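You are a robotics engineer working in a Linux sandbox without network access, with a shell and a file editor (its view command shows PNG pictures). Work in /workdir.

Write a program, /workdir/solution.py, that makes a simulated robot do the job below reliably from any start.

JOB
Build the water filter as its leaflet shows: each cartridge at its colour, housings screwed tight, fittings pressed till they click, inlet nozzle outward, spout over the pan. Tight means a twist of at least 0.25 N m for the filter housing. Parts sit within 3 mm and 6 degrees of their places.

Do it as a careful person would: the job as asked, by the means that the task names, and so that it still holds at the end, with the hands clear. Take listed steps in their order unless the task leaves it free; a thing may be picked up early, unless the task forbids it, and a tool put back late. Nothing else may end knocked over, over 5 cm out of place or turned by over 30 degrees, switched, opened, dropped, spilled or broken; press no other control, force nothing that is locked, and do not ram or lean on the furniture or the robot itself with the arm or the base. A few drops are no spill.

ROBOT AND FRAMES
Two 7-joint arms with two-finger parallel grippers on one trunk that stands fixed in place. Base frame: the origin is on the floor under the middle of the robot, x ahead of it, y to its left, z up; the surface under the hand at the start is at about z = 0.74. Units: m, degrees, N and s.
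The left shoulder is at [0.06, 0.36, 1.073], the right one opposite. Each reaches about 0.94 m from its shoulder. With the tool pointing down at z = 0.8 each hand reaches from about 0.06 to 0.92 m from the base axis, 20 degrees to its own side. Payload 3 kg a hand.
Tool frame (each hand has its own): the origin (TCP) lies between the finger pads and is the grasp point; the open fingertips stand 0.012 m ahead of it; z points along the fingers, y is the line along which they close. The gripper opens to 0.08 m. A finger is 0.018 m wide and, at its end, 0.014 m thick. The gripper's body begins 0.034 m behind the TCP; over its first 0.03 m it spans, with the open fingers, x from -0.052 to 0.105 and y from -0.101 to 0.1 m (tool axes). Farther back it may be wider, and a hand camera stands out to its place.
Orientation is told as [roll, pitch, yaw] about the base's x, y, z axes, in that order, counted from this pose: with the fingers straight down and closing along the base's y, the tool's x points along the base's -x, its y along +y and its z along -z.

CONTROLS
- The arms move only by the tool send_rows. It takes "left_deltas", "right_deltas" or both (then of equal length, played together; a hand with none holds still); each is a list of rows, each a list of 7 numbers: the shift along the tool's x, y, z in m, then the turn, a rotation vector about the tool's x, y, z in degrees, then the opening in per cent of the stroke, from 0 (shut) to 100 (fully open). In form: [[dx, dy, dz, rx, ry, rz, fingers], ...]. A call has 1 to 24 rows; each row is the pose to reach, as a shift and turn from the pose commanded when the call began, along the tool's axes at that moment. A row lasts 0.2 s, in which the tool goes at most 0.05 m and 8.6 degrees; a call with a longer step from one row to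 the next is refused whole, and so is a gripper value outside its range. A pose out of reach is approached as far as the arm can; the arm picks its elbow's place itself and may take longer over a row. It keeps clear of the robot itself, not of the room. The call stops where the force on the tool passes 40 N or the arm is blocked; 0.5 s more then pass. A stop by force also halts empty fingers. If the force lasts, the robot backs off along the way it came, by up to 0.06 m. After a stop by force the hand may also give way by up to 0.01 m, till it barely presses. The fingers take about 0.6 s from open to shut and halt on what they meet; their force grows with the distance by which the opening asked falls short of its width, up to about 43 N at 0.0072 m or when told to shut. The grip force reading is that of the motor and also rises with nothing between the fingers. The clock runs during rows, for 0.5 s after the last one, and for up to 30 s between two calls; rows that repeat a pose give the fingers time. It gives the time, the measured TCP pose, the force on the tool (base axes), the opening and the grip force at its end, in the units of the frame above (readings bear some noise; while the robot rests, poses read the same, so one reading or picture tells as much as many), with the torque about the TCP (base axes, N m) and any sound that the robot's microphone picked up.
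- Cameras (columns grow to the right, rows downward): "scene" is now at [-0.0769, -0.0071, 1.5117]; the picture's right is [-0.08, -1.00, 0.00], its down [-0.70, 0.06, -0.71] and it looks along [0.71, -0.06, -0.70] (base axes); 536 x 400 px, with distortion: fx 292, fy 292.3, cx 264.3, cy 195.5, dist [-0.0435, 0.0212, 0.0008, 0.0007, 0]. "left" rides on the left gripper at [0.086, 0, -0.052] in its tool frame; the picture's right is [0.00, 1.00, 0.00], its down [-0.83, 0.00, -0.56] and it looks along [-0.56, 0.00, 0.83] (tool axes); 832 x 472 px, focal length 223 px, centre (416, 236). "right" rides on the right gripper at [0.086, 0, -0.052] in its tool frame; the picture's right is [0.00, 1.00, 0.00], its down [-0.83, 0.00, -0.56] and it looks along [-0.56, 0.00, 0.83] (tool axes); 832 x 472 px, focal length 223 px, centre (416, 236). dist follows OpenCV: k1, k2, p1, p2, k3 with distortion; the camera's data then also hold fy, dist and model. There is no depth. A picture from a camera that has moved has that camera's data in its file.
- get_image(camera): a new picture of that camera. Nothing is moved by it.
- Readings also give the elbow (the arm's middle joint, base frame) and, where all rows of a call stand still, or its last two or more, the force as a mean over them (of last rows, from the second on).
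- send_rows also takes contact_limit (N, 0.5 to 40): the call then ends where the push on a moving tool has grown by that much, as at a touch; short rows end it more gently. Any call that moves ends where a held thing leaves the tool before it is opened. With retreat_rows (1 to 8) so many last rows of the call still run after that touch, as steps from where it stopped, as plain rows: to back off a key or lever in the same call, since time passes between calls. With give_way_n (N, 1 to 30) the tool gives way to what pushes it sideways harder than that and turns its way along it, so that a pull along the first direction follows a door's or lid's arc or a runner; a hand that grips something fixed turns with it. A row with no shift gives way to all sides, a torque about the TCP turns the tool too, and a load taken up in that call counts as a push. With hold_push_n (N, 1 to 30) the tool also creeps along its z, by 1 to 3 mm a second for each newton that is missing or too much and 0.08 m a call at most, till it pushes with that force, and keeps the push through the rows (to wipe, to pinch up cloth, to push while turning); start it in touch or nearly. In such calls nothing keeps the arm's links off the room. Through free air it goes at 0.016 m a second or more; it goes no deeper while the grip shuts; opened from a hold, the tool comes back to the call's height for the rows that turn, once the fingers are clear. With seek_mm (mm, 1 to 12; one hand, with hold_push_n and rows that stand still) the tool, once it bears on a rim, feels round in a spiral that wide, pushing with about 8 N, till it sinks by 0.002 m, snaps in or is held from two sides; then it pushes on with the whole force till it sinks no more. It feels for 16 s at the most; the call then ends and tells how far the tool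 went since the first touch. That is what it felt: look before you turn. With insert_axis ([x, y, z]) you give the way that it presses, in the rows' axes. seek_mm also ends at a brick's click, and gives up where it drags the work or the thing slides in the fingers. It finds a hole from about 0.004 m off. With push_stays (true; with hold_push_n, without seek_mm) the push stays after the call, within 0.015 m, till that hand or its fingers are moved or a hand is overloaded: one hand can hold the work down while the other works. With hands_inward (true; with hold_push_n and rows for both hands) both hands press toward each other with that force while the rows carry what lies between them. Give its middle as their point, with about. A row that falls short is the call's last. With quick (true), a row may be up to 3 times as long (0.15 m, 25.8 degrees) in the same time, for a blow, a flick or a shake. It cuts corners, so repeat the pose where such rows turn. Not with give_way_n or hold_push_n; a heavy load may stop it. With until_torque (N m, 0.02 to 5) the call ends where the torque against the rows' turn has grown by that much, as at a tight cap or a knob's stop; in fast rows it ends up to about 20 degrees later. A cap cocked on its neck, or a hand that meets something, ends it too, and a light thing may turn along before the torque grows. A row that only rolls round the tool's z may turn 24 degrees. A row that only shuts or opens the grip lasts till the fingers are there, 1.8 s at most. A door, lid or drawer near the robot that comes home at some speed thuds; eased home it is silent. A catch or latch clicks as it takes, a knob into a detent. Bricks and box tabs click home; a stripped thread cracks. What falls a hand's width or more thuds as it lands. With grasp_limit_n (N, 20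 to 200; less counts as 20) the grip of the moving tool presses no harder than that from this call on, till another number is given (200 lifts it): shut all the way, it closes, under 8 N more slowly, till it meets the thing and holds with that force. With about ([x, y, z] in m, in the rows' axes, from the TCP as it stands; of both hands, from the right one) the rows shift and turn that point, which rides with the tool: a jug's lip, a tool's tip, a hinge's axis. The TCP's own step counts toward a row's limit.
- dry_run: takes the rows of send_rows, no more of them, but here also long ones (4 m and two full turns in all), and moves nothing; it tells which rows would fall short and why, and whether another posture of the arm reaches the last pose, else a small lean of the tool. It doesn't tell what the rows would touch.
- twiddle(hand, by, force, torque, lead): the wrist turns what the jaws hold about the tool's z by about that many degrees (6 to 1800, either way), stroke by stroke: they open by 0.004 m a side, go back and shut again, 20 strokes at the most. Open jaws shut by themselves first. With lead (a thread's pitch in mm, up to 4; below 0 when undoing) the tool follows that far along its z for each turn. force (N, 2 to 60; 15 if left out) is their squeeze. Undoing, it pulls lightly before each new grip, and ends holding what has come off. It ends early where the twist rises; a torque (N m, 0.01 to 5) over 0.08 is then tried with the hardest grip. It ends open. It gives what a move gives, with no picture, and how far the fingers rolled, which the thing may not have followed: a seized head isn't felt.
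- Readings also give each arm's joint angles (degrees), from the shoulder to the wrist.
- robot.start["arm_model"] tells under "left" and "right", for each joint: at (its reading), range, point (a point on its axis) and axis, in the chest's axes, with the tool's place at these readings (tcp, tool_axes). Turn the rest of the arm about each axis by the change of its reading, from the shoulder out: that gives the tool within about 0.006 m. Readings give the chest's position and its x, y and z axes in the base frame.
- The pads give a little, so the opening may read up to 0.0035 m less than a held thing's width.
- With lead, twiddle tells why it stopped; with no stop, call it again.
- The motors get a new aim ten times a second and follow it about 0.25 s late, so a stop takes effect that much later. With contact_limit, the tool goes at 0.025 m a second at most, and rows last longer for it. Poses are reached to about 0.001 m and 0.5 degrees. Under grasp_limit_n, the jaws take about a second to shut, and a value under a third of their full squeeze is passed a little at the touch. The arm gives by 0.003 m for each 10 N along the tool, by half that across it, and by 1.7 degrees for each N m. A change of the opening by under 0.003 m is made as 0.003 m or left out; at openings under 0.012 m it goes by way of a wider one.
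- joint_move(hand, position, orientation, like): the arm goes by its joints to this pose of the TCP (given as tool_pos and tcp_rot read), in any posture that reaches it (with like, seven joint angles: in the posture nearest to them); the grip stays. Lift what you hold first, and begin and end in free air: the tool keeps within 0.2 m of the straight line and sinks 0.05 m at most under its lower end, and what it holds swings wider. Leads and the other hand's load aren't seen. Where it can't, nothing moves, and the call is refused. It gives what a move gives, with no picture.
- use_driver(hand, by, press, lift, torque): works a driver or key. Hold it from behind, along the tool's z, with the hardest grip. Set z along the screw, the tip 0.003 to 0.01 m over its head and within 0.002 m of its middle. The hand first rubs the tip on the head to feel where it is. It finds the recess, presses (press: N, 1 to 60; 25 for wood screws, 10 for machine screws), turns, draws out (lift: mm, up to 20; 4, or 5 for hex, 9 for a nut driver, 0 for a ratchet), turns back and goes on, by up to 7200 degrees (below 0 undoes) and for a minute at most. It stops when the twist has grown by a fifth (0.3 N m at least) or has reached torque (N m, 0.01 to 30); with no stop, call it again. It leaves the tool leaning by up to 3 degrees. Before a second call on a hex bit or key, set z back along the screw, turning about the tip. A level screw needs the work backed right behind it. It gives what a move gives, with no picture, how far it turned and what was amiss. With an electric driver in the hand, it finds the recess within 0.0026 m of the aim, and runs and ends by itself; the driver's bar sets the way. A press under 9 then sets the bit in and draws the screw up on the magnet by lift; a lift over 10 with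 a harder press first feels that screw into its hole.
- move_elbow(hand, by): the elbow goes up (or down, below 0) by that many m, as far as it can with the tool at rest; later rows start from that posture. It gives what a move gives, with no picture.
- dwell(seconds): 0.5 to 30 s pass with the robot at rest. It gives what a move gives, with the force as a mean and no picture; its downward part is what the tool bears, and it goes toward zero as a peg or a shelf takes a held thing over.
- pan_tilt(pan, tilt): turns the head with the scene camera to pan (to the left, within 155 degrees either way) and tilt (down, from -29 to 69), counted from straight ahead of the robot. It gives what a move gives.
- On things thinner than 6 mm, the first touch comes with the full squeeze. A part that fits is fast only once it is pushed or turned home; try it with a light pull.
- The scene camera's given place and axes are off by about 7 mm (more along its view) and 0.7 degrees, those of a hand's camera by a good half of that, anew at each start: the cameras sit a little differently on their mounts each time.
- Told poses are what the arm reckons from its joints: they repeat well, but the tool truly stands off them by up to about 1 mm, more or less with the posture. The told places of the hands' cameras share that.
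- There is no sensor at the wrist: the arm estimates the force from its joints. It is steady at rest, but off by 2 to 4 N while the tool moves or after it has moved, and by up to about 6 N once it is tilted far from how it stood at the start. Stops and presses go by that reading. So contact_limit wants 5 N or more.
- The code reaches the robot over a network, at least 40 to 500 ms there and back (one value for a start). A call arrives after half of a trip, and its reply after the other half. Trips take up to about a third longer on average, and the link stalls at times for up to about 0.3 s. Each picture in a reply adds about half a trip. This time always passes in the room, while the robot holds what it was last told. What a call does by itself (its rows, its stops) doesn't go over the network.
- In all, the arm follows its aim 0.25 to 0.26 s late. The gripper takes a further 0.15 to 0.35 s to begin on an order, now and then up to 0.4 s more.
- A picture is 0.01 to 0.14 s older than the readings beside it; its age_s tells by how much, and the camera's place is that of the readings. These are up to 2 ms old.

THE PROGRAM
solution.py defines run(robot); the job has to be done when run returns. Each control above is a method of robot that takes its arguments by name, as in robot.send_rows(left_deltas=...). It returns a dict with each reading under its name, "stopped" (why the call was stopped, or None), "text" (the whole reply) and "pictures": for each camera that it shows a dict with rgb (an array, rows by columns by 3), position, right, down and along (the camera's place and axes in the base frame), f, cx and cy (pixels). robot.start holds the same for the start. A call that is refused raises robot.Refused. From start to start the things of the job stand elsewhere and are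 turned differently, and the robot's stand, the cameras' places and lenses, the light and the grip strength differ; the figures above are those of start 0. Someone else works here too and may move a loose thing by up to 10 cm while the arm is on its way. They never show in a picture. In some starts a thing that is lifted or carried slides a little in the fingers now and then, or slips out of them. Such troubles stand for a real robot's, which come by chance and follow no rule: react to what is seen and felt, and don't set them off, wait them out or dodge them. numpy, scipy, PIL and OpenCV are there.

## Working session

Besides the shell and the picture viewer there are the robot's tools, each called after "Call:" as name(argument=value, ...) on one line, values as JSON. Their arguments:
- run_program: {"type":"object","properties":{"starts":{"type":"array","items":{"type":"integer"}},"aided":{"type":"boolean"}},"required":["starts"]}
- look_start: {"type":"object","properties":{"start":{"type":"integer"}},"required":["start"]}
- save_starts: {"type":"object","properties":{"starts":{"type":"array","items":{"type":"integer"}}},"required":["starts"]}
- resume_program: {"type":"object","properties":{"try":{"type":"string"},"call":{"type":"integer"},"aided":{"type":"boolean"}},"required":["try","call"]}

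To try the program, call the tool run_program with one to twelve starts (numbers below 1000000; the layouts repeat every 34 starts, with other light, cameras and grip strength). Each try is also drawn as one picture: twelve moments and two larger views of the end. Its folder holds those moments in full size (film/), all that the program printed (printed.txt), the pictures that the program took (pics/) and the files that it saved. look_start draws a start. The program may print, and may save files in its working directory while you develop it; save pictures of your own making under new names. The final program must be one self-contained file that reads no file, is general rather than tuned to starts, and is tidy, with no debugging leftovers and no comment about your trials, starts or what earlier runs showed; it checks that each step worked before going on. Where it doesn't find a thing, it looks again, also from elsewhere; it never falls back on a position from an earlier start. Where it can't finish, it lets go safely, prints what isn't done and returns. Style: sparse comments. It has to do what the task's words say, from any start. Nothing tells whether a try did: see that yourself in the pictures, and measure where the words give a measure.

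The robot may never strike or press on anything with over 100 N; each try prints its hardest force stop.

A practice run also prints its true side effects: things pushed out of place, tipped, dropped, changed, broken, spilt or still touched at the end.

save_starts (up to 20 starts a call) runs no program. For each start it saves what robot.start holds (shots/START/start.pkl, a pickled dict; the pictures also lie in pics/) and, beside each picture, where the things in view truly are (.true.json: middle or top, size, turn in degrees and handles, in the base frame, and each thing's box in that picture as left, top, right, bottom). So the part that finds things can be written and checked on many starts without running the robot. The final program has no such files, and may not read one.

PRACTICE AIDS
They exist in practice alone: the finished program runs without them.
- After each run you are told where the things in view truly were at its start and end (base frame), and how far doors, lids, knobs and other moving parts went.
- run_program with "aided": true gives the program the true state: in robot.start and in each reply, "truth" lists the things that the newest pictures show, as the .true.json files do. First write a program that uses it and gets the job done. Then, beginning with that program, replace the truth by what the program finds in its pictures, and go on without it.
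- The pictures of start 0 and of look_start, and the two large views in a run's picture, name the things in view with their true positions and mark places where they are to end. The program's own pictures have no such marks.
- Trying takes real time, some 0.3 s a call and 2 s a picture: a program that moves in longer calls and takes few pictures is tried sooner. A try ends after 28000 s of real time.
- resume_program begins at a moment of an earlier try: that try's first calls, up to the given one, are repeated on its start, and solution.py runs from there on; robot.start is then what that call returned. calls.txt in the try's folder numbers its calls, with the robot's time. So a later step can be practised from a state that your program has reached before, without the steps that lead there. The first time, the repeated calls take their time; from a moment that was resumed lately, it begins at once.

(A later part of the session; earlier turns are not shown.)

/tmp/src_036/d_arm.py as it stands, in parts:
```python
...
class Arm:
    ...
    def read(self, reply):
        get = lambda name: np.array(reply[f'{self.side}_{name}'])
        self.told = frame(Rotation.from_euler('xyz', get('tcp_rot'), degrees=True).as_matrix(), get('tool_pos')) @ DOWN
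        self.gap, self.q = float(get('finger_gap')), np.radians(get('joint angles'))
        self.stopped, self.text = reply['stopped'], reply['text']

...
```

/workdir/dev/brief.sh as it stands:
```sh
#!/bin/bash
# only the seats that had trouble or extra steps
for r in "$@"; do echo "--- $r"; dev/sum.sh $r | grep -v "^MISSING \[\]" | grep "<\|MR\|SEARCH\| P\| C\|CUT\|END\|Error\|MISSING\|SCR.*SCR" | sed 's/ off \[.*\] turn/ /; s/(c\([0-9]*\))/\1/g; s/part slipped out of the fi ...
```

```bash
cd /workdir; for f in runs/03[236]_*/log.txt; do awk -v F=${f:5:12} '/^ TAKE/{t=$0; g=""; loc=""} /LOCATE/ && loc==""{loc=$0} /contact_limit.: 7/{p=1; z=$0; next} p==1{g=$0; p=0} /TROUBLE the fingers have missed/{match(g,/gap=[0-9.]*/); gg=substr(g,RSTART,RLENGTH); match(loc,/-> .* turn/); print F, substr(t,7,index(t,"[")-7), gg, substr(loc,RSTART,RLENGTH-5)}' $f; done; grep -n "^LINK" -A3 src/b_models.py
```

```text
032_start15/ fetch tap valve 11.4 l w32+16 lean 4 tcp (1.9 7.3 -0.3)  gap=16.8 -> (196.0 88.4 748.8) tilt 90
032_start22/ fetch flush stopper 18.2 r w25+16 lean 48 tcp (-5.3 -11.4 2.6)  gap=19.8 -> (206.2 -241.2 747.8) tilt 90
032_start23/ fetch link tube 17.6 l w51+16 lean 30 tcp (-8.0 7.0 15.7)  gap=22.6 -> (212.1 103.8 747.6) tilt 90
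032_start23/ fetch link tube 17.5 l w51+6 lean 37 tcp (-8.0 6.0 14.0)  gap=23.4 -> (221.9 110.9 748.5) tilt 90
032_start23/ fetch link tube 17.6 l w31+16 lean 42 tcp (-9.8 18.8 2.3)  gap=22.9 -> (229.6 112.2 753.4) tilt 89
033_start109 direct flush stopper 6.3 r w16+16 lean 40 tcp (-1.1 -3.8 20.7)  gap=0.0 -> (-64.6 -2.3 792.9) tilt 92
033_start116 fetch link tube 15.6 l w51+10 lean 30 tcp (-8.9 3.5 14.0)  gap=18.2 -> (175.8 -11.6 754.0) tilt 71
036_start140 fetch tap valve 11.6 l w32+16 lean 20 tcp (1.8 -7.3 0.7)  gap=16.5 -> (195.0 55.7 748.8) tilt 90
036_start144 fetch link tube 12.9 l w31+10 lean 8 tcp (-8.0 -13.4 2.6)  gap=23.5 -> (114.8 97.2 756.6) tilt 90
036_start152 fetch link tube 16.2 l w31+10 lean 12 tcp (-9.6 -23.8 1.5)  gap=23.3 -> (177.1 70.5 752.9) tilt 80
036_start152 fetch link tube 17.2 l w51+6 lean 23 tcp (-11.6 4.4 13.0)  gap=17.7 -> (176.7 76.2 753.0) tilt 79
036_start152 fetch link tube 14.6 l w31+10 lean 7 tcp (-7.7 -24.5 2.3)  gap=0.0 -> (177.6 69.7 752.6) tilt 83
036_start153 fetch link tube 12.9 l w51+10 lean 15 tcp (-8.0 4.0 10.5)  gap=23.8 -> (212.7 72.8 747.6) tilt 90
138:LINK = Kind('link tube', [*[post(*sizes, 'white', at=(0, y)) for y in (-18, 18) for sizes in ((0, 9, 8), (9, 29, 15.2), (29, 30.8, 11))],
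139-                          rod((0, -18, 22.8), (0, 18, 22.8), 10.2, 'blue')],
140-            [girth(9, 29, 51.2, Y), (((0, -9, 22.8), (0, 9, 22.8)), 10.2, X), *[(((0, y, 9), (0, y, 29)), 15.2, X) for y in (-18, 18)]],
141-            'blue', turns=2, tips=[endwise(30.8, -18), endwise(30.8, 18), (((0, -9, 22.8), (0, 9, 22.8)), 10.2, Z),
```

```bash
cd /workdir; cat src/[a-z]_*.py > /tmp/clean.py; python - <<'E'
import ast,re,collections
s=open('/tmp/clean.py').read(); t=ast.parse(s)
words=collections.Counter(re.findall(r'[A-Za-z_][A-Za-z_0-9]*',s))
names=set()
for n in ast.walk(t):
    if isinstance(n,(ast.FunctionDef,ast.ClassDef)): names.add(n.name)
    if isinstance(n,ast.Name) and isinstance(n.ctx,ast.Store): names.add(n.id)
    if isinstance(n,ast.Attribute) and isinstance(n.ctx,ast.Store): names.add(n.attr)
    if isinstance(n,ast.arg): names.add(n.arg)
    if isinstance(n,(ast.Import,ast.ImportFrom)): names.update(a.asname or a.name for a in n.names)
print([n for n in names if words[n]<2])
L=s.split('\n'); print(len(L), collections.Counter(len(l)//10*10 for l in L if len(l)>=120))
print([l for l in L if 'print(' in l or 'open(' in l])
E
sed -n 1,40p src/a_geom.py; sed -n 1,60p src/b_models.py
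```

```text
['run']
2139 Counter({120: 61, 130: 32, 140: 11})
["            print('A catch has popped, and no fitting has clicked again.')", "        print('Stopped:', trouble)", '        print("The arm couldn\'t be drawn back.")', "        print('Not fitted:', ', '.join(seat.kind.name for step in job.empty_seats() for seat in step))"]
import collections
import contextlib
import copy
import functools
import itertools

import cv2
import numpy as np
from scipy import ndimage
from scipy.spatial.transform import Rotation

# Geometry. Poses are 4x4 matrices, single or stacked; shapes are written in mm and held in m.

X, Y, Z = np.eye(3)
SAME = np.eye(4)
RANDOM = np.random.default_rng(0)


def norm(v):
    return np.linalg.norm(v, axis=-1)


def unit(v):
    return v / (norm(v)[..., None] + 1e-12)


def frame(R=np.eye(3), p=(0, 0, 0)):
    T = np.tile(SAME, np.broadcast_shapes(np.shape(R)[:-2], np.shape(p)[:-1]) + (1, 1))
    T[..., :3, :3], T[..., :3, 3] = R, p
    return T


def place(T):
    return T[..., :3, 3]


def shift(*p):
    return frame(p=p[0] if len(p) == 1 else p)




# The things. Places are in the frame of the filter's base: origin under its middle, z from the floor.

TABLE = 0.740
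BOSSES = [(40, 125), (40, 40), (40, -45)]
RING_STANDS = [(-45, 340), (-45, 250), (50, -365)]


def tray(x, y, wall, zs, colour, at=(0, 0)):
    sides = [block((s * (x - wall), s * x), (-y, y), zs, colour) for s in (-1, 1)]
    sides += [block((wall - x, x - wall), (s * (y - wall), s * y), zs, colour) for s in (-1, 1)]
    return moved(shift(at[0] / 1e3, at[1] / 1e3, 0), sides)


SOCKETS = [post(780, 793, 18.5, 'grey', 12, (-50, 150)),
           *[post(780, 791.3, 16.5, 'grey', 8.6, (-50, y)) for y in (110, 74, 44, 8, -24)],
           post(780, 791.4, 21.6, 'grey', 12.5, (-50, -66)), post(780, 797, 18.4, 'grey', 8.8, (45, -135)),
           *tray(34, 32, 3, (780, 784.4), 'grey', (-40, -135))]
MOUNTS = [solid for at in BOSSES for solid in (post(780, 791.7, 42.4, 'white', at=at), post(791.7, 808, 12.7, 'white', at=at))]
LABELS = [block((-5.75, 5.75), (y - 27.5, y + 27.5), (779.9, 780.3), colour)
          for (_, y), colour in zip(BOSSES, ('white', 'black', 'orange'))]
SLAB = [block((-81, 81), (-176, 176), (749, 779), 'any'), block((-79, 79), (-174, 174), (770, 780), 'pale')]
BOARD = [block((-90, 180), (-420, 420), (700, 749), 'board'),
         *[post(749, 760.5, 21, 'board', 8, (143, y)) for y in (128, 92, 48, 12, -45)],
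         post(749, 761.2, 25, 'board', 12, (143, -110)), post(749, 767.5, 18, 'board', 8, (154.7, -184.8)),
         *[solid for (x, y), d, w in [(at, 42.6, 28) for at in RING_STANDS] + [((135, -330), 18, 18)]
           for solid in (post(749, 760, d, 'board', at=(x, y)), block((x - 5, x + 5), (y - w, y + w), (749, 758), 'board'))]]
MARKS = SOCKETS + LABELS + BOARD[1:8]
ROOM = [block((-383, 500), (-660, 640), (600, 740), 'table'),
        block((0, 30), (-900, 900), (0, 310), 'any').moved(shift(0.239, 0, TABLE) @ turn(Y, 30)),
        block((-600, 600), (635, 800), (0, 2000), 'any'),
        block((-74, 169), (-660, -445), (740, 822), 'any'), block((-107, 202), (-660, -478), (740, 840), 'any'),
        *[post(740, 822, 66, 'any', at=(x, -478)) for x in (-74, 169)], block((-900, -383), (-900, 900), (600, 739), 'black')]
FIXED = ROOM + BOARD + SLAB + SOCKETS + MOUNTS + LABELS


def fingers(gap):
    g = gap * 500
    return [block((-x, x), (s * (g + y0), s * (g + y1)), zs, 'any') for s in (-1, 1) for x, y0, y1, zs in
            ((9, 0, 14, (-7, 12)), (10, 4, 19, (-14, -7)), (10.5, 5, 23, (-22, -14)), (10.5, 5, 26.5, (-40, -22)))]


def pads(gap):
    return [block((-9, 9), (s * gap * 500, s * (gap * 500 + 9)), (-5.2, 8.9), 'black') for s in (-1, 1)]


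PALM = [block((-19, 19), (-99, 99), (-55, -41), 'any'), block((-23, 23), (-102, 102), (-112, -50), 'any'),
        block((-14, 14), (-93, 93), (-42, -34), 'any'), block((-31, 31), (-60, 60), (-112, -62), 'any'),
        block((-52, 0), (-19, 19), (-82, -46), 'any'),
        block((-10, 10), (-16, 16), (-26, -3.5), 'any').moved(shift(0.086, 0, -0.052) @ turn(Y, -34.3)),
        rod((28, 0, -95), (90, 0, -70), 24, 'any'), post(-170, -110, 92, 'any'),
        *[rod((0, 0, -138), (40, y, -138), 50, 'any') for y in (-95, 95)]]
PALM_IN_VIEW = block((-19, 19), (-99, 99), (-55, -31), 'any')


def sphere_points(n):
    k = np.arange(n) + 0.5
    z, a = 1 - 2 * k / n, k * np.pi * (3 - 5 ** 0.5)
    return np.c_[np.sqrt(1 - z * z) * np.cos(a), np.sqrt(1 - z * z) * np.sin(a), z]
```

```bash
cd /workdir; awk 'length($0)>132 {print FILENAME":"FNR": "$0}' src/*.py | sed 's/src\///'
```

```text
b_models.py:76:         self.name, self.key, self.turns, self.ends, self.flats, self.upright = name, key, turns, ends, unit(np.array(flats)), upright
b_models.py:80:         self.grips, self.tips = ([(np.array(line) / 1e3 - Z * self.middle, width / 1e3, axis) for line, width, axis in g] for g in (grips, tips))
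b_models.py:138: LINK = Kind('link tube', [*[post(*sizes, 'white', at=(0, y)) for y in (-18, 18) for sizes in ((0, 9, 8), (9, 29, 15.2), (29, 30.8, 11))],
b_models.py:140:             [girth(9, 29, 51.2, Y), (((0, -9, 22.8), (0, 9, 22.8)), 10.2, X), *[(((0, y, 9), (0, y, 29)), 15.2, X) for y in (-18, 18)]],
b_models.py:159: RING = Kind('sealing ring', [post(0, 4, 54.4, 'black', 45.2)], [wall(way, slant) for way in circle(1, 1, 24) for slant in (0, 0.33, -0.33)],
b_models.py:166: CARTRIDGES = [cartridge('sediment', 'white', 'blue'), cartridge('carbon', 'black', 'white'), cartridge('mineral', 'orange', 'white')]
c_vision.py:10:          'shade': (0.3, 0.015, 4.6, 0.08, 0.02, 0.3), 'metal': (0.1, 0, 4.8, 0.13, 0.03, 0.55), 'clear': (-0.08, 0.02, 4.2, 0.2, 0.04, 0.5)}
c_vision.py:108:             self.maps[colour] = np.clip(np.log(chance / self.maps['known']) / 1.5, {'metal': -0.4, 'white': -0.7}.get(colour, -1), 1)
c_vision.py:302:                 fits = [self.refine(shift(way * drop) @ pose, spread, reaches=(2.5, 2, 1.5)) for way in [-Z, sight][:1 + (drop > 0.002)]]
c_vision.py:311:                 sum((0.08 + trust) * (askew < 25) - 6 * min(off, 0.02) for off, askew in (mismatch(self.kind, pose, f.pose) for pose in given))
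c_vision.py:315:         """The best fit from the given poses, which have that head start, and from many rough ones; with its lead over other ways of lying."""
d_arm.py:103:                    ((0.05, 0.083, 0.05), (0.1, 0.075, 0.048), (0.15, 0.055, 0.05), (0.2, 0.015, 0.064), (0.25, 0, 0.064), (0.31, 0, 0.07))]]
e_bench.py:87:         for kinds, tries, least in ((LARGE, 1, 0.55), (LARGE, 2, 0.48), (SMALL, 2, 0.6), (SMALL, 3, 0.54), (LARGE + SMALL, 6, 0.46)):
f_plan.py:69:     """Tool poses drawn back between the planes of the pads: along the fingers where those point down, else as nearly upward as can be."""
f_plan.py:117:         middles, slack = np.array([frame(tools[0, :3, :3], place(tools).mean(0)) for tools, *_ in families]), 0.009 + kind.radius / 3
f_plan.py:140:         self.tools, self.closed, self.widths, self.family, self.strains = tools[k], closed[k], widths[k], family[k], strains[family[k]]
f_plan.py:158:             best = sorted((n for n in leading(pairs, costs, 1) if pairs[n] not in tried), key=(costs + strains[k, t]).__getitem__)[:60]
g_eyes.py:5: SURVEY = {'left': [(-44, 51, 935, 0, 9), (23, 126, 969, -60, 0), (50, 301, 958, 0, 14), (128, 294, 939, -170, 34), (128, 81, 909, 180, 34)],
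g_eyes.py:6:           'right': [(-64, -52, 935, 0, 9), (-17, -147, 970, 60, 0), (-58, -281, 923, 0, 19), (118, -325, 950, 170, 34), (148, -122, 960, 180, 35)]}
g_eyes.py:33:         return min(self.arms, key=lambda arm: max(0.76, norm(apply(arm.anchor, arm.pivots[0]) - point)) + 0.01 * (arm is not self.arm))
g_eyes.py:95:             fit = lambda size, reaches: align(pairs, lambda x: cameras @ slid(x), (size, size, 0.001, 0.003, 0.003, 2.5 * size), reaches)
g_eyes.py:216:                 self.bench.sweep(part.kind, views, BENCH if at is None else [(middle - 0.17, middle + 0.17) for middle in at], 4, least)
h_hands.py:99:         """Open as wide as there is room for, and draw back the clearest way. The part's pose may be known better than by the hand."""
h_hands.py:123:         """Feel for the way into the seat, round where it is seen to be; the tool's pose for the part at home, and how far above that it is."""
h_hands.py:149:         """Tilt a part that sticks halfway about its lower end; the tool's pose with which it goes deepest, and how high it stays."""
i_job.py:37: STEPS = [[Seat(LINK, (-50, 92), 782.3, 11, 5, True), Seat(LINK, (-50, 26), 782.3, 11, 5, True), Seat(SIEVE, (-50, 150), 779.5, 16, 5)],
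i_job.py:38:          [Seat(STOPPER, (-50, -24), 782.3, 11, 6, True), Seat(VALVE, (-50, -66), 781.5, 12, 7.5, True), Seat(ELBOW, (-50, 150), 780, 27, 8, True)],
i_job.py:39:          [Seat(COLLAR, (45, -135), 779.5, 20, 12), Seat(KNOB, (-50, -66), 803, 13.5, 7, True), Seat(PAN, (-40, -135), 779.7, 7, 2.2)],
i_job.py:62:         costs = 2 * way + 3 * norm(SPOTS - place(seat.pose)) + waits * (3 * (kind in LARGE) * (abs(SPOTS[:, 1]) < 0.28) + 5 * (way < 0.08))
i_job.py:113:         """A good plan of the earliest stage that has one, or else the cheapest; as if some parts were gone, or more solids there."""
i_job.py:141:             if abs(part.pose[1, 3]) < 0.3 and not SPOUT_STAND.has(part) and not self.best_move([part], seat, self.bench.loose(), tall):
i_job.py:183:         elif seat.kind is RING and part.pushes < 4 and seat.misfit(part)[0] > (0.003, 0.001)[part.pushes % 2] and seat.misfit(part)[1] > 0.005:
```

```bash
cd /workdir && ls src dev && wc -l src/*.py && awk 'length($0)>132 {print FILENAME": "FNR": "length($0)}' src/*.py && cat dev/b.sh && cat dev/audit.sh
```

```text
dev:
arm0.py
audit.sh
b.sh
ba.py
base.py
brief.sh
build0.sh
cache
d1L.pkl
d1R.pkl
data.py
data7.py
devlog.py
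devstart.py
dims.py
drop.py
dry.py
e1.py
e10.py
e11.py
e2.py
e3.py
e4.py
e4lib.py
e5.py
e6.py
e7.py
e8.py
e9.py
ed.py
fitparts.py
geom.py
hdata.py
hooks.py
inv.py
labels.py
lg.sh
lib.py
m1.py
m2.py
m3.py
m4.py
m5.py
meas.py
o.png
ov.py
plan_t.py
probes.py
probes2.py
py
rings.py
slips.py
sum.sh
t.py
t1.py
t10.py
t11.py
t12.py
t13.py
t14.py
t15.py
t16.py
t17.py
t18.py
t19.py
t2.py
t20.py
t21.py
t22.py
t23.py
t24.py
t25.py
t26.py
t3.py
t4.py
t5.py
t6.py
t7.py
t8.py
t9.py
v.py
view.py
w.py
x1.py

src:
a_geom.py
b_models.py
c_vision.py
d_arm.py
e_bench.py
f_plan.py
g_eyes.py
h_hands.py
i_job.py
   239 src/a_geom.py
   169 src/b_models.py
   415 src/c_vision.py
   304 src/d_arm.py
    90 src/e_bench.py
   178 src/f_plan.py
   218 src/g_eyes.py
   247 src/h_hands.py
   278 src/i_job.py
  2138 total
src/b_models.py: 76: 133
src/b_models.py: 80: 145
src/b_models.py: 138: 137
src/b_models.py: 140: 136
src/b_models.py: 159: 140
src/b_models.py: 166: 133
src/c_vision.py: 10: 140
src/c_vision.py: 108: 133
src/c_vision.py: 302: 137
src/c_vision.py: 311: 143
src/c_vision.py: 315: 142
src/d_arm.py: 103: 140
src/e_bench.py: 87: 133
src/f_plan.py: 69: 138
src/f_plan.py: 117: 133
src/f_plan.py: 140: 135
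src/f_plan.py: 158: 135
src/g_eyes.py: 5: 140
src/g_eyes.py: 6: 147
src/g_eyes.py: 33: 135
src/g_eyes.py: 95: 137
src/g_eyes.py: 216: 136
src/h_hands.py: 99: 134
src/h_hands.py: 123: 143
src/h_hands.py: 149: 133
src/i_job.py: 37: 135
src/i_job.py: 38: 147
src/i_job.py: 39: 134
src/i_job.py: 62: 139
src/i_job.py: 113: 133
src/i_job.py: 141: 135
src/i_job.py: 183: 143
#!/bin/bash
# b.sh 'python settings'  -> solution.py with dev hooks
cd /workdir; cat src/[a-z]_*.py dev/hooks.py > solution.py; echo "$1" >> solution.py; python -c "import ast;ast.parse(open('solution.py').read())"
#!/bin/bash
# audit.sh NNN : story, net clicks, last bearings, prints, force stops of a batch
cd /workdir
for d in runs/$1_*; do W=${W:-600} dev/brief.sh ${d#runs/}
 echo "   clicks: snap $(grep -o 'heard: [a-z ,]*' $d/log.txt | grep -o snap | wc -l) pop $(grep -o 'heard: [a-z ,]*' $d/log.txt | grep -o pop | wc -l) thud $(grep -c 'heard:.*thud' $d/log.txt); spout $(grep 'BEARING.*spout' $d/log.txt | tail -1 | awk '{print $4,$5,$6,$7}'); rolls $(grep -o 'rolled: [-0-9]*' $d/log.txt | cut -d' ' -f2 | tr '\n' ' ') $(cat $d/printed.txt)"
 grep 'passed its limit' $d/log.txt | cut -c1-120
done
```

```bash
cd /workdir && cat src/a_geom.py src/b_models.py
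```

```text
import collections
import contextlib
import copy
import functools
import itertools

import cv2
import numpy as np
from scipy import ndimage
from scipy.spatial.transform import Rotation

# Geometry. Poses are 4x4 matrices, single or stacked; shapes are written in mm and held in m.

X, Y, Z = np.eye(3)
SAME = np.eye(4)
RANDOM = np.random.default_rng(0)


def norm(v):
    return np.linalg.norm(v, axis=-1)


def unit(v):
    return v / (norm(v)[..., None] + 1e-12)


def frame(R=np.eye(3), p=(0, 0, 0)):
    T = np.tile(SAME, np.broadcast_shapes(np.shape(R)[:-2], np.shape(p)[:-1]) + (1, 1))
    T[..., :3, :3], T[..., :3, 3] = R, p
    return T


def place(T):
    return T[..., :3, 3]


def shift(*p):
    return frame(p=p[0] if len(p) == 1 else p)


def lifted(poses, height):
    return shift(Z * np.asarray(height)[..., None]) @ poses


def spin(vector):
    vector = np.asarray(vector, float)
    return frame(Rotation.from_rotvec(vector.reshape(-1, 3)).as_matrix().reshape(*vector.shape, 3))


def turn(axis, degrees):
    return spin(unit(np.asarray(axis, float)) * np.radians(degrees)[..., None])


def inverse(T):
    R = T[..., :3, :3].swapaxes(-1, -2)
    return frame(R, -(R @ T[..., :3, 3:])[..., 0])


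def apply(T, points):
    return np.asarray(points) @ T[..., :3, :3].swapaxes(-1, -2) + (place(T) if T.ndim == 2 else place(T)[..., None, :])


def rotvec(T):
    return Rotation.from_matrix(T[..., :3, :3].reshape(-1, 3, 3)).as_rotvec().reshape(*T.shape[:-2], 3)


def angle(a, b):
    return np.degrees(np.arccos(np.clip((unit(a) * unit(b)).sum(-1), -1, 1)))


def swing(a, b):
    """The smallest turn that takes direction a to direction b."""
    return turn(np.cross(a, b) + 1e-9 * np.cross(a, [0.6, 0.8, 1e-3]), angle(a, b))


def about(point, T):
    return shift(point) @ T @ shift(-np.asarray(point))


def nudge(T, step):
    """T shifted by step[:3] and turned about its own origin by step[3:], along the outer axes."""
    return shift(step[..., :3]) @ about(place(T), spin(step[..., 3:])) @ T


def between(a, b, share):
    step = np.r_[place(b) - place(a), rotvec(b @ inverse(a))]
    return nudge(a, np.asarray(share)[..., None] * step)


def spread(half, step):
    n = max(1, int(2 * half / step))
    return (np.arange(n) + 0.5) / n * 2 - 1


def circle(radius, step, least=6):
    a = np.linspace(0, 2 * np.pi, max(least, int(2 * np.pi * radius / step)), endpoint=False)
    return np.c_[np.cos(a), np.sin(a), a * 0]


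class Solid:
    """A box, or a cylinder along its own z that may be hollow."""

    def __init__(self, pose, half, colour, is_round=False, bore=0.0):
        self.pose, self.half, self.colour, self.is_round, self.bore = pose, np.array(half), colour, is_round, bore

    def moved(self, T):
        return Solid(T @ self.pose, self.half, self.colour, self.is_round, self.bore)

    def local(self, points):
        return (points - place(self.pose)) @ self.pose[:3, :3]

    def corners(self):
        return apply(self.pose, self.half * list(itertools.product((-1, 1), repeat=3)))

    def distance(self, points):
        x, y, z = np.moveaxis(self.local(points), -1, 0)
        if self.is_round:
            radius = np.sqrt(x * x + y * y)
            x, y = np.maximum(radius - self.half[0], (self.bore or -1) - radius), -1
        else:
            x, y = abs(x) - self.half[0], abs(y) - self.half[1]
        z = abs(z) - self.half[2]
        outside = np.sqrt(np.maximum(x, 0) ** 2 + np.maximum(y, 0) ** 2 + np.maximum(z, 0) ** 2)
        return outside + np.minimum(np.maximum(np.maximum(x, y), z), 0)

    def cast(self, eye, rays, shrink=0.0):
        """The multiple of each ray at which it first meets the solid, or infinity."""
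        o = np.moveaxis(self.local(eye), -1, 0)
        d = np.moveaxis(rays @ self.pose[:3, :3], -1, 0) + 1e-12
        half, enter, leave = self.half - shrink, -np.inf, np.inf
        for k in (2,) if self.is_round else (0, 1, 2):
            middle, span = -o[k] / d[k], half[k] / abs(d[k])
            enter, leave = np.maximum(enter, middle - span), np.minimum(leave, middle + span)
        if self.is_round:
            square = d[0] ** 2 + d[1] ** 2
            middle = -(o[0] * d[0] + o[1] * d[1]) / square
            miss = o[0] ** 2 + o[1] ** 2 - middle ** 2 * square
            span = np.sqrt(np.maximum(half[0] ** 2 - miss, 0) / square)
            enter, leave = np.maximum(enter, middle - span), np.minimum(leave, middle + span)
            if self.bore:
                span = np.sqrt(np.maximum((self.bore + shrink) ** 2 - miss, 0) / square)
                enter = np.where(abs(enter - middle) < span, middle + span, enter)
        return np.where((enter < leave) & (enter > 0), enter, np.inf)

    def outline(self, eye, step):
        """Points and directions along the edges and the silhouette, hidden ones too."""
        points, along = [], []
        if self.is_round:
            for radius, end in itertools.product(filter(None, (self.half[0], self.bore)), (-1, 1)):
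                ring = circle(radius, step, 12)
                points.append(ring * radius + Z * end * self.half[2])
                along.append(np.cross(Z, ring))
            o, t = self.local(eye), spread(self.half[2], step)
            for side in (-1, 1):
                a = np.arctan2(o[1], o[0]) + side * np.arccos(min(1, self.half[0] / (np.hypot(o[0], o[1]) + 1e-9)))
                points.append(np.c_[t * 0 + np.cos(a), t * 0 + np.sin(a), t] * self.half)
                along.append(np.tile(Z, (len(t), 1)))
        else:
            for k, u, v in itertools.product(range(3), (-1, 1), (-1, 1)):
                t = spread(self.half[k], step)
                points.append(np.roll(np.c_[t, t * 0 + u, t * 0 + v], k, 1) * self.half)
                along.append(np.tile(np.eye(3)[k], (len(t), 1)))
        return apply(self.pose, np.vstack(points)), np.vstack(along) @ self.pose[:3, :3].T

    def patches(self, step):
        """Middles of small pieces of the surface, and their outward areas."""
        points, areas, (a, _, h) = [], [], self.half
        if self.is_round:
            heights = spread(h, step) * h
            for (radius, side), z in itertools.product(((a, 1), (self.bore, -1))[:1 + bool(self.bore)], heights):
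                ring = circle(radius, step)
                points.append(ring * radius + Z * z)
                areas.append(ring * side * 4 * np.pi * radius * h / len(ring) / len(heights))
            radii = (a + self.bore) / 2 + spread((a - self.bore) / 2, step) * (a - self.bore) / 2
            for radius, end in itertools.product(radii, (-1, 1)):
                ring = circle(radius, step, 3)
                points.append(ring * radius + Z * end * h)
                areas.append(ring * 0 + Z * end * 2 * np.pi * radius * (a - self.bore) / len(ring) / len(radii))
        else:
            for k, end in itertools.product(range(3), (-1, 1)):
                _, b, c = np.roll(self.half, -k)
                face = np.roll(list(itertools.product([end], spread(b, step), spread(c, step))), k, 1)
                points.append(face * self.half)
                areas.append(face * 0 + np.eye(3)[k] * end * 4 * b * c / len(face))
        return apply(self.pose, np.vstack(points)), np.vstack(areas) @ self.pose[:3, :3].T


def rod(a, b, diameter, colour='', bore=0.0):
    a, b = np.array(a) / 1e3, np.array(b) / 1e3
    half = diameter / 2e3, diameter / 2e3, norm(b - a) / 2
    return Solid(shift((a + b) / 2) @ swing(Z, unit(b - a)), half, colour, True, bore / 2e3)


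def post(z0, z1, diameter, colour='', bore=0.0, at=(0, 0)):
    return rod((*at, z0), (*at, z1), diameter, colour, bore)


def block(xs, ys, zs, colour=''):
    bounds = np.array([xs, ys, zs]) / 1e3
    return Solid(shift(bounds.mean(1)), abs(bounds[:, 1] - bounds[:, 0]) / 2, colour)


def moved(T, solids):
    return [solid.moved(T) for solid in solids]


def distance(solids, points):
    return np.min([solid.distance(points) for solid in solids], 0)


def cast(solids, eye, rays, shrink=0.0):
    return np.min([solid.cast(eye, rays, shrink) for solid in solids], 0)


class Cloud:
    """Points all over some solids, in small groups, for testing many poses against obstacles at once."""

    def __init__(self, solids, step):
        points = np.vstack([p for s in solids for p in (s.patches(step)[0], s.outline(X, step)[0])])
        self.points = points[distance(solids, points) > -1e-4]
        groups = [self.points]
        while len(groups[0]) > 24:
            groups = [half for g in groups for half in np.array_split(g[g[:, np.ptp(g, axis=0).argmax()].argsort()], 2)]
        self.groups = np.array([np.resize(g, groups[0].shape) for g in groups])
        self.middles = self.groups.mean(1)
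        self.radii = norm(self.groups - self.middles[:, None]).max(1)

    def clearance(self, poses, obstacles, cap=0.02):
        """The least distance to the obstacles at each pose; it is exact up to cap, unless they overlap by far."""
        poses = poses.reshape(-1, 4, 4)
        if len(poses) > 3000:
            return np.concatenate([self.clearance(poses[k:k + 3000], obstacles, cap) for k in range(0, len(poses), 3000)])
        least, size = np.full(len(poses), cap), norm(self.points).max()
        for solid in obstacles:
            near = np.flatnonzero((solid.distance(place(poses)) < size + least) & (least > min(cap, 0) - 0.002))
            if len(near):
                n, g = np.nonzero(solid.distance(apply(poses[near], self.middles)) < self.radii + least[near, None])
                np.minimum.at(least, near[n], solid.distance(apply(poses[near[n]], self.groups[g])).min(1))
        return least


# The things. Places are in the frame of the filter's base: origin under its middle, z from the floor.

TABLE = 0.740
BOSSES = [(40, 125), (40, 40), (40, -45)]
RING_STANDS = [(-45, 340), (-45, 250), (50, -365)]


def tray(x, y, wall, zs, colour, at=(0, 0)):
    sides = [block((s * (x - wall), s * x), (-y, y), zs, colour) for s in (-1, 1)]
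    sides += [block((wall - x, x - wall), (s * (y - wall), s * y), zs, colour) for s in (-1, 1)]
    return moved(shift(at[0] / 1e3, at[1] / 1e3, 0), sides)


SOCKETS = [post(780, 793, 18.5, 'grey', 12, (-50, 150)),
           *[post(780, 791.3, 16.5, 'grey', 8.6, (-50, y)) for y in (110, 74, 44, 8, -24)],
           post(780, 791.4, 21.6, 'grey', 12.5, (-50, -66)), post(780, 797, 18.4, 'grey', 8.8, (45, -135)),
           *tray(34, 32, 3, (780, 784.4), 'grey', (-40, -135))]
MOUNTS = [solid for at in BOSSES for solid in (post(780, 791.7, 42.4, 'white', at=at), post(791.7, 808, 12.7, 'white', at=at))]
LABELS = [block((-5.75, 5.75), (y - 27.5, y + 27.5), (779.9, 780.3), colour)
          for (_, y), colour in zip(BOSSES, ('white', 'black', 'orange'))]
SLAB = [block((-81, 81), (-176, 176), (749, 779), 'any'), block((-79, 79), (-174, 174), (770, 780), 'pale')]
BOARD = [block((-90, 180), (-420, 420), (700, 749), 'board'),
         *[post(749, 760.5, 21, 'board', 8, (143, y)) for y in (128, 92, 48, 12, -45)],
         post(749, 761.2, 25, 'board', 12, (143, -110)), post(749, 767.5, 18, 'board', 8, (154.7, -184.8)),
         *[solid for (x, y), d, w in [(at, 42.6, 28) for at in RING_STANDS] + [((135, -330), 18, 18)]
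           for solid in (post(749, 760, d, 'board', at=(x, y)), block((x - 5, x + 5), (y - w, y + w), (749, 758), 'board'))]]
MARKS = SOCKETS + LABELS + BOARD[1:8]
ROOM = [block((-383, 500), (-660, 640), (600, 740), 'table'),
        block((0, 30), (-900, 900), (0, 310), 'any').moved(shift(0.239, 0, TABLE) @ turn(Y, 30)),
        block((-600, 600), (635, 800), (0, 2000), 'any'),
        block((-74, 169), (-660, -445), (740, 822), 'any'), block((-107, 202), (-660, -478), (740, 840), 'any'),
        *[post(740, 822, 66, 'any', at=(x, -478)) for x in (-74, 169)], block((-900, -383), (-900, 900), (600, 739), 'black')]
FIXED = ROOM + BOARD + SLAB + SOCKETS + MOUNTS + LABELS


def fingers(gap):
    g = gap * 500
    return [block((-x, x), (s * (g + y0), s * (g + y1)), zs, 'any') for s in (-1, 1) for x, y0, y1, zs in
            ((9, 0, 14, (-7, 12)), (10, 4, 19, (-14, -7)), (10.5, 5, 23, (-22, -14)), (10.5, 5, 26.5, (-40, -22)))]


def pads(gap):
    return [block((-9, 9), (s * gap * 500, s * (gap * 500 + 9)), (-5.2, 8.9), 'black') for s in (-1, 1)]


PALM = [block((-19, 19), (-99, 99), (-55, -41), 'any'), block((-23, 23), (-102, 102), (-112, -50), 'any'),
        block((-14, 14), (-93, 93), (-42, -34), 'any'), block((-31, 31), (-60, 60), (-112, -62), 'any'),
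        block((-52, 0), (-19, 19), (-82, -46), 'any'),
        block((-10, 10), (-16, 16), (-26, -3.5), 'any').moved(shift(0.086, 0, -0.052) @ turn(Y, -34.3)),
        rod((28, 0, -95), (90, 0, -70), 24, 'any'), post(-170, -110, 92, 'any'),
        *[rod((0, 0, -138), (40, y, -138), 50, 'any') for y in (-95, 95)]]
PALM_IN_VIEW = block((-19, 19), (-99, 99), (-55, -31), 'any')


def sphere_points(n):
    k = np.arange(n) + 0.5
    z, a = 1 - 2 * k / n, k * np.pi * (3 - 5 ** 0.5)
    return np.c_[np.sqrt(1 - z * z) * np.cos(a), np.sqrt(1 - z * z) * np.sin(a), z]


DIRECTIONS = sphere_points(160)


class Kind:
    """What a part looks like and how it can be held. It is written upright on z = 0 and kept about its middle.

    turns is how many places round z look alike (0: all); with ends, it is the same upside down; one of flats is up when it lies.
    A grip is two ends of the line that the pads press on, the width there, and the closing axis (None: any across z).
    tips are grips that only do for carrying it somewhere, look is its shape to the eye where the solids are too rough for that.
    key is the colour that gives it away, upright how much likelier it stands than not, homes the stands made for it.
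    """

    def __init__(self, name, solids, grips=(), key='', turns=0, ends=False, flats=(X, -X), upright=0.0, homes=(), tips=(), look=()):
        self.name, self.key, self.turns, self.ends, self.flats, self.upright = name, key, turns, ends, unit(np.array(flats)), upright
        heights = np.vstack([s.outline(X, 1)[0] for s in solids])[:, 2]
        self.middle = (heights.min() + heights.max()) / 2
        self.solids = moved(shift(0, 0, -self.middle), solids)
        self.grips, self.tips = ([(np.array(line) / 1e3 - Z * self.middle, width / 1e3, axis) for line, width, axis in g] for g in (grips, tips))
        self.homes = [self.standing(*home) for home in homes]
        self.seen = moved(shift(0, 0, -self.middle), look) or [s for s in self.solids if s.colour != 'clear']
        step = np.sqrt(sum(norm(s.patches(0.01)[1]).sum() for s in self.seen) / 300)
        pieces = [(*s.patches(step), s.colour) for s in self.seen]
        points, areas = np.vstack([p for p, _, _ in pieces]), np.vstack([a for _, a, _ in pieces])
        outer = distance(self.seen, points + unit(areas) * 3e-4) > 0
        self.points, self.areas = points[outer].astype(np.float32), areas[outer].astype(np.float32)
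        self.colours = np.concatenate([[c] * len(p) for p, _, c in pieces])[outer]
        lifted = self.points + unit(self.areas) * 3e-4
        self.open_to = np.isinf(cast(self.seen, lifted, DIRECTIONS[:, None]))
        self.cloud = Cloud(self.solids, max(0.003, step))
        self.radius = norm(self.cloud.points).max()

    def standing(self, x, y, z, yaw=0):
        return shift(x / 1e3, y / 1e3, z / 1e3 + self.middle) @ turn(Z, yaw)

    def levelled(self, pose):
        """The nearest pose in which the part could stand or lie on a level top."""
        up = pose[2, :3]
        sides = self.flats if self.turns else [unit(up * (1, 1, 0))]
        return pose @ swing(max([Z, -Z, *sides], key=lambda side: side @ up), up)

    def alike(self, pose):
        """Poses in which the part looks the same."""
        poses = pose @ turn(Z, np.arange(0, 360, 360 / (self.turns or 12)))
        return np.vstack([poses, poses @ turn(X, 180)]) if self.ends else poses

    def nearest(self, pose, other):
        """The pose that looks like the first and is turned least from the other."""
        pose = min(self.alike(pose), key=lambda T: norm(rotvec(T @ inverse(other))))
        return pose if self.turns else frame((swing(other[:3, 2], pose[:3, 2]) @ other)[:3, :3], place(pose))


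def girth(z0, z1, width, axis=None):
    return ((0, 0, z0), (0, 0, z1)), width, axis


def endwise(height, y=0):
    return ((0, y - 2.5, height / 2), (0, y + 2.5, height / 2)), height, Z


def wall(way, slant):
    middle, along = way * 24.2 + Z * 2, unit(Z + way * slant) * 2
    return (middle - along, middle + along), 6.5, unit(way - Z * slant)


def cartridge(name, body, caps):
    return Kind(name + ' cartridge', [post(0, 4, 32.6, caps, 14.5), post(4, 91, 32, body, 14.5), post(91, 95, 32.6, caps, 14.5)],
                [girth(4, 91, 32)], body, ends=True)


ARCH = [(0, 0, 39.5), (0, 0, 122.5), (-3.5, 0, 135.5), (-13, 0, 146.5), (-26, 0, 151.2), (-62, 0, 152.5), (-74, 0, 149.5),
        (-83, 0, 140), (-85.8, 0, 128.5), (-85.9, 0, 111.5)]
SPOUT = Kind('spout', [post(0, 0.8, 6, 'metal'), post(0.8, 16.5, 7.9, 'metal'), post(16.5, 39.5, 18.1, 'metal'),
                       *[rod(a, b, 9, 'metal') for a, b in zip(ARCH, ARCH[1:])]],
             [girth(42.5, 122.5, 9, Y), girth(42.5, 122.5, 9, X), (((0, 0, 117.5), (-4, 0, 137.5)), 9, Y)],
             'metal', turns=1, flats=[(0.02, side, -0.04) for side in (1, -1)], homes=[(154.7, -184.8, 751.5, 13)])
LINK = Kind('link tube', [*[post(*sizes, 'white', at=(0, y)) for y in (-18, 18) for sizes in ((0, 9, 8), (9, 29, 15.2), (29, 30.8, 11))],
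                          rod((0, -18, 22.8), (0, 18, 22.8), 10.2, 'blue')],
            [girth(9, 29, 51.2, Y), (((0, -9, 22.8), (0, 9, 22.8)), 10.2, X), *[(((0, y, 9), (0, y, 29)), 15.2, X) for y in (-18, 18)]],
            'blue', turns=2, tips=[endwise(30.8, -18), endwise(30.8, 18), (((0, -9, 22.8), (0, 9, 22.8)), 10.2, Z),
                                   *[(((0, y, 9), (0, y, 17)), 15.2, Y) for y in (-18, 18)]])
SIEVE = Kind('inlet sieve', [post(0, 26, 11, 'red')], [girth(0, 26, 11)], 'red', ends=True, tips=[endwise(26)])
VALVE = Kind('tap valve', [post(0, 10.3, 12, 'brass'), post(10.3, 21.7, 17.6, 'brass'), post(21.7, 32, 7.5, 'brass')],
             [girth(10.3, 21.7, 17.6)], 'brass', tips=[endwise(32)])
STOPPER = Kind('flush stopper', [post(0, 9, 8, 'black'), post(9, 24.7, 15.6, 'black')], [girth(9, 24.7, 15.6)], 'black',
               tips=[endwise(24.7)])
ELBOW = Kind('inlet elbow', [post(0, 28, 27, 'white', 20), post(28, 37.5, 27, 'white'), post(37.5, 40, 22.5, 'white'),
                             rod((0, 10, 32), (0, 27, 32), 13, 'white'), rod((0, 27, 32), (0, 30.7, 32), 11, 'red')],
             [girth(0, 37.5, 27), (((0, 8.6, 27), (0, 8.6, 37)), 44.2, Y)], 'white', turns=1,
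             flats=[(side, -0.28, 0) for side in (1, -1)], upright=0.1, tips=[endwise(40)])
COLLAR = Kind('spout collar', [post(0, 5.5, 33, 'metal', 19.6), post(5.5, 9, 28, 'metal', 19.6)], [girth(0, 5.5, 33)],
              'metal', upright=0.15, homes=[(135, -330, 758)])
PAN = Kind('drip pan', [block((-27.4, 27.4), (-25.3, 25.3), (0, 2.5), 'black'), *tray(29.7, 27.6, 2.3, (0, 18), 'black')],
           [girth(0, 18, 56, Y), girth(0, 18, 60, X)], 'black', turns=2, upright=0.15)
KNOB = Kind('tap knob', [post(0, 11, 29.5, 'blue', 8), post(11, 15, 29.5, 'blue'), post(15, 17, 26.5, 'blue')],
            [girth(0, 15, 29.5)], 'blue', upright=0.15)
HOOP = circle(1, 1, 20) * 25.7 + Z * 2
RING = Kind('sealing ring', [post(0, 4, 54.4, 'black', 45.2)], [wall(way, slant) for way in circle(1, 1, 24) for slant in (0, 0.33, -0.33)],
            'black', ends=True, homes=[(x, y, 758) for x, y in RING_STANDS],
            look=[rod(a, b, 5, 'black') for a, b in zip(HOOP, np.roll(HOOP, 1, 0))])
GRID = Kind('drip grid', [*[block((x - 2, x + 2), (-24, 24), (10, 12.5), 'metal') for x in range(-24, 25, 8)],
                          *[block((-26, 26), (s * 20, s * 23.5), (0, 10), 'metal') for s in (-1, 1)],
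                          block((-10, 10), (-1.25, 1.25), (12.5, 24.5), 'metal')],
            [girth(12.5, 24.5, 2.5, Y), girth(0, 12.5, 48, Y), girth(8, 12.5, 52, X)], 'metal', turns=2, upright=0.1)
CARTRIDGES = [cartridge('sediment', 'white', 'blue'), cartridge('carbon', 'black', 'white'), cartridge('mineral', 'orange', 'white')]
HOUSING = Kind('filter housing', [post(0, 14, 55.3, 'blue', 46), post(14, 104.4, 51, 'clear', 46),
                                  post(104.4, 118, 55.3, 'blue'), post(118, 121, 51, 'blue')],
               [girth(104.4, 118, 55.3), girth(22, 103, 51)], 'blue')
```

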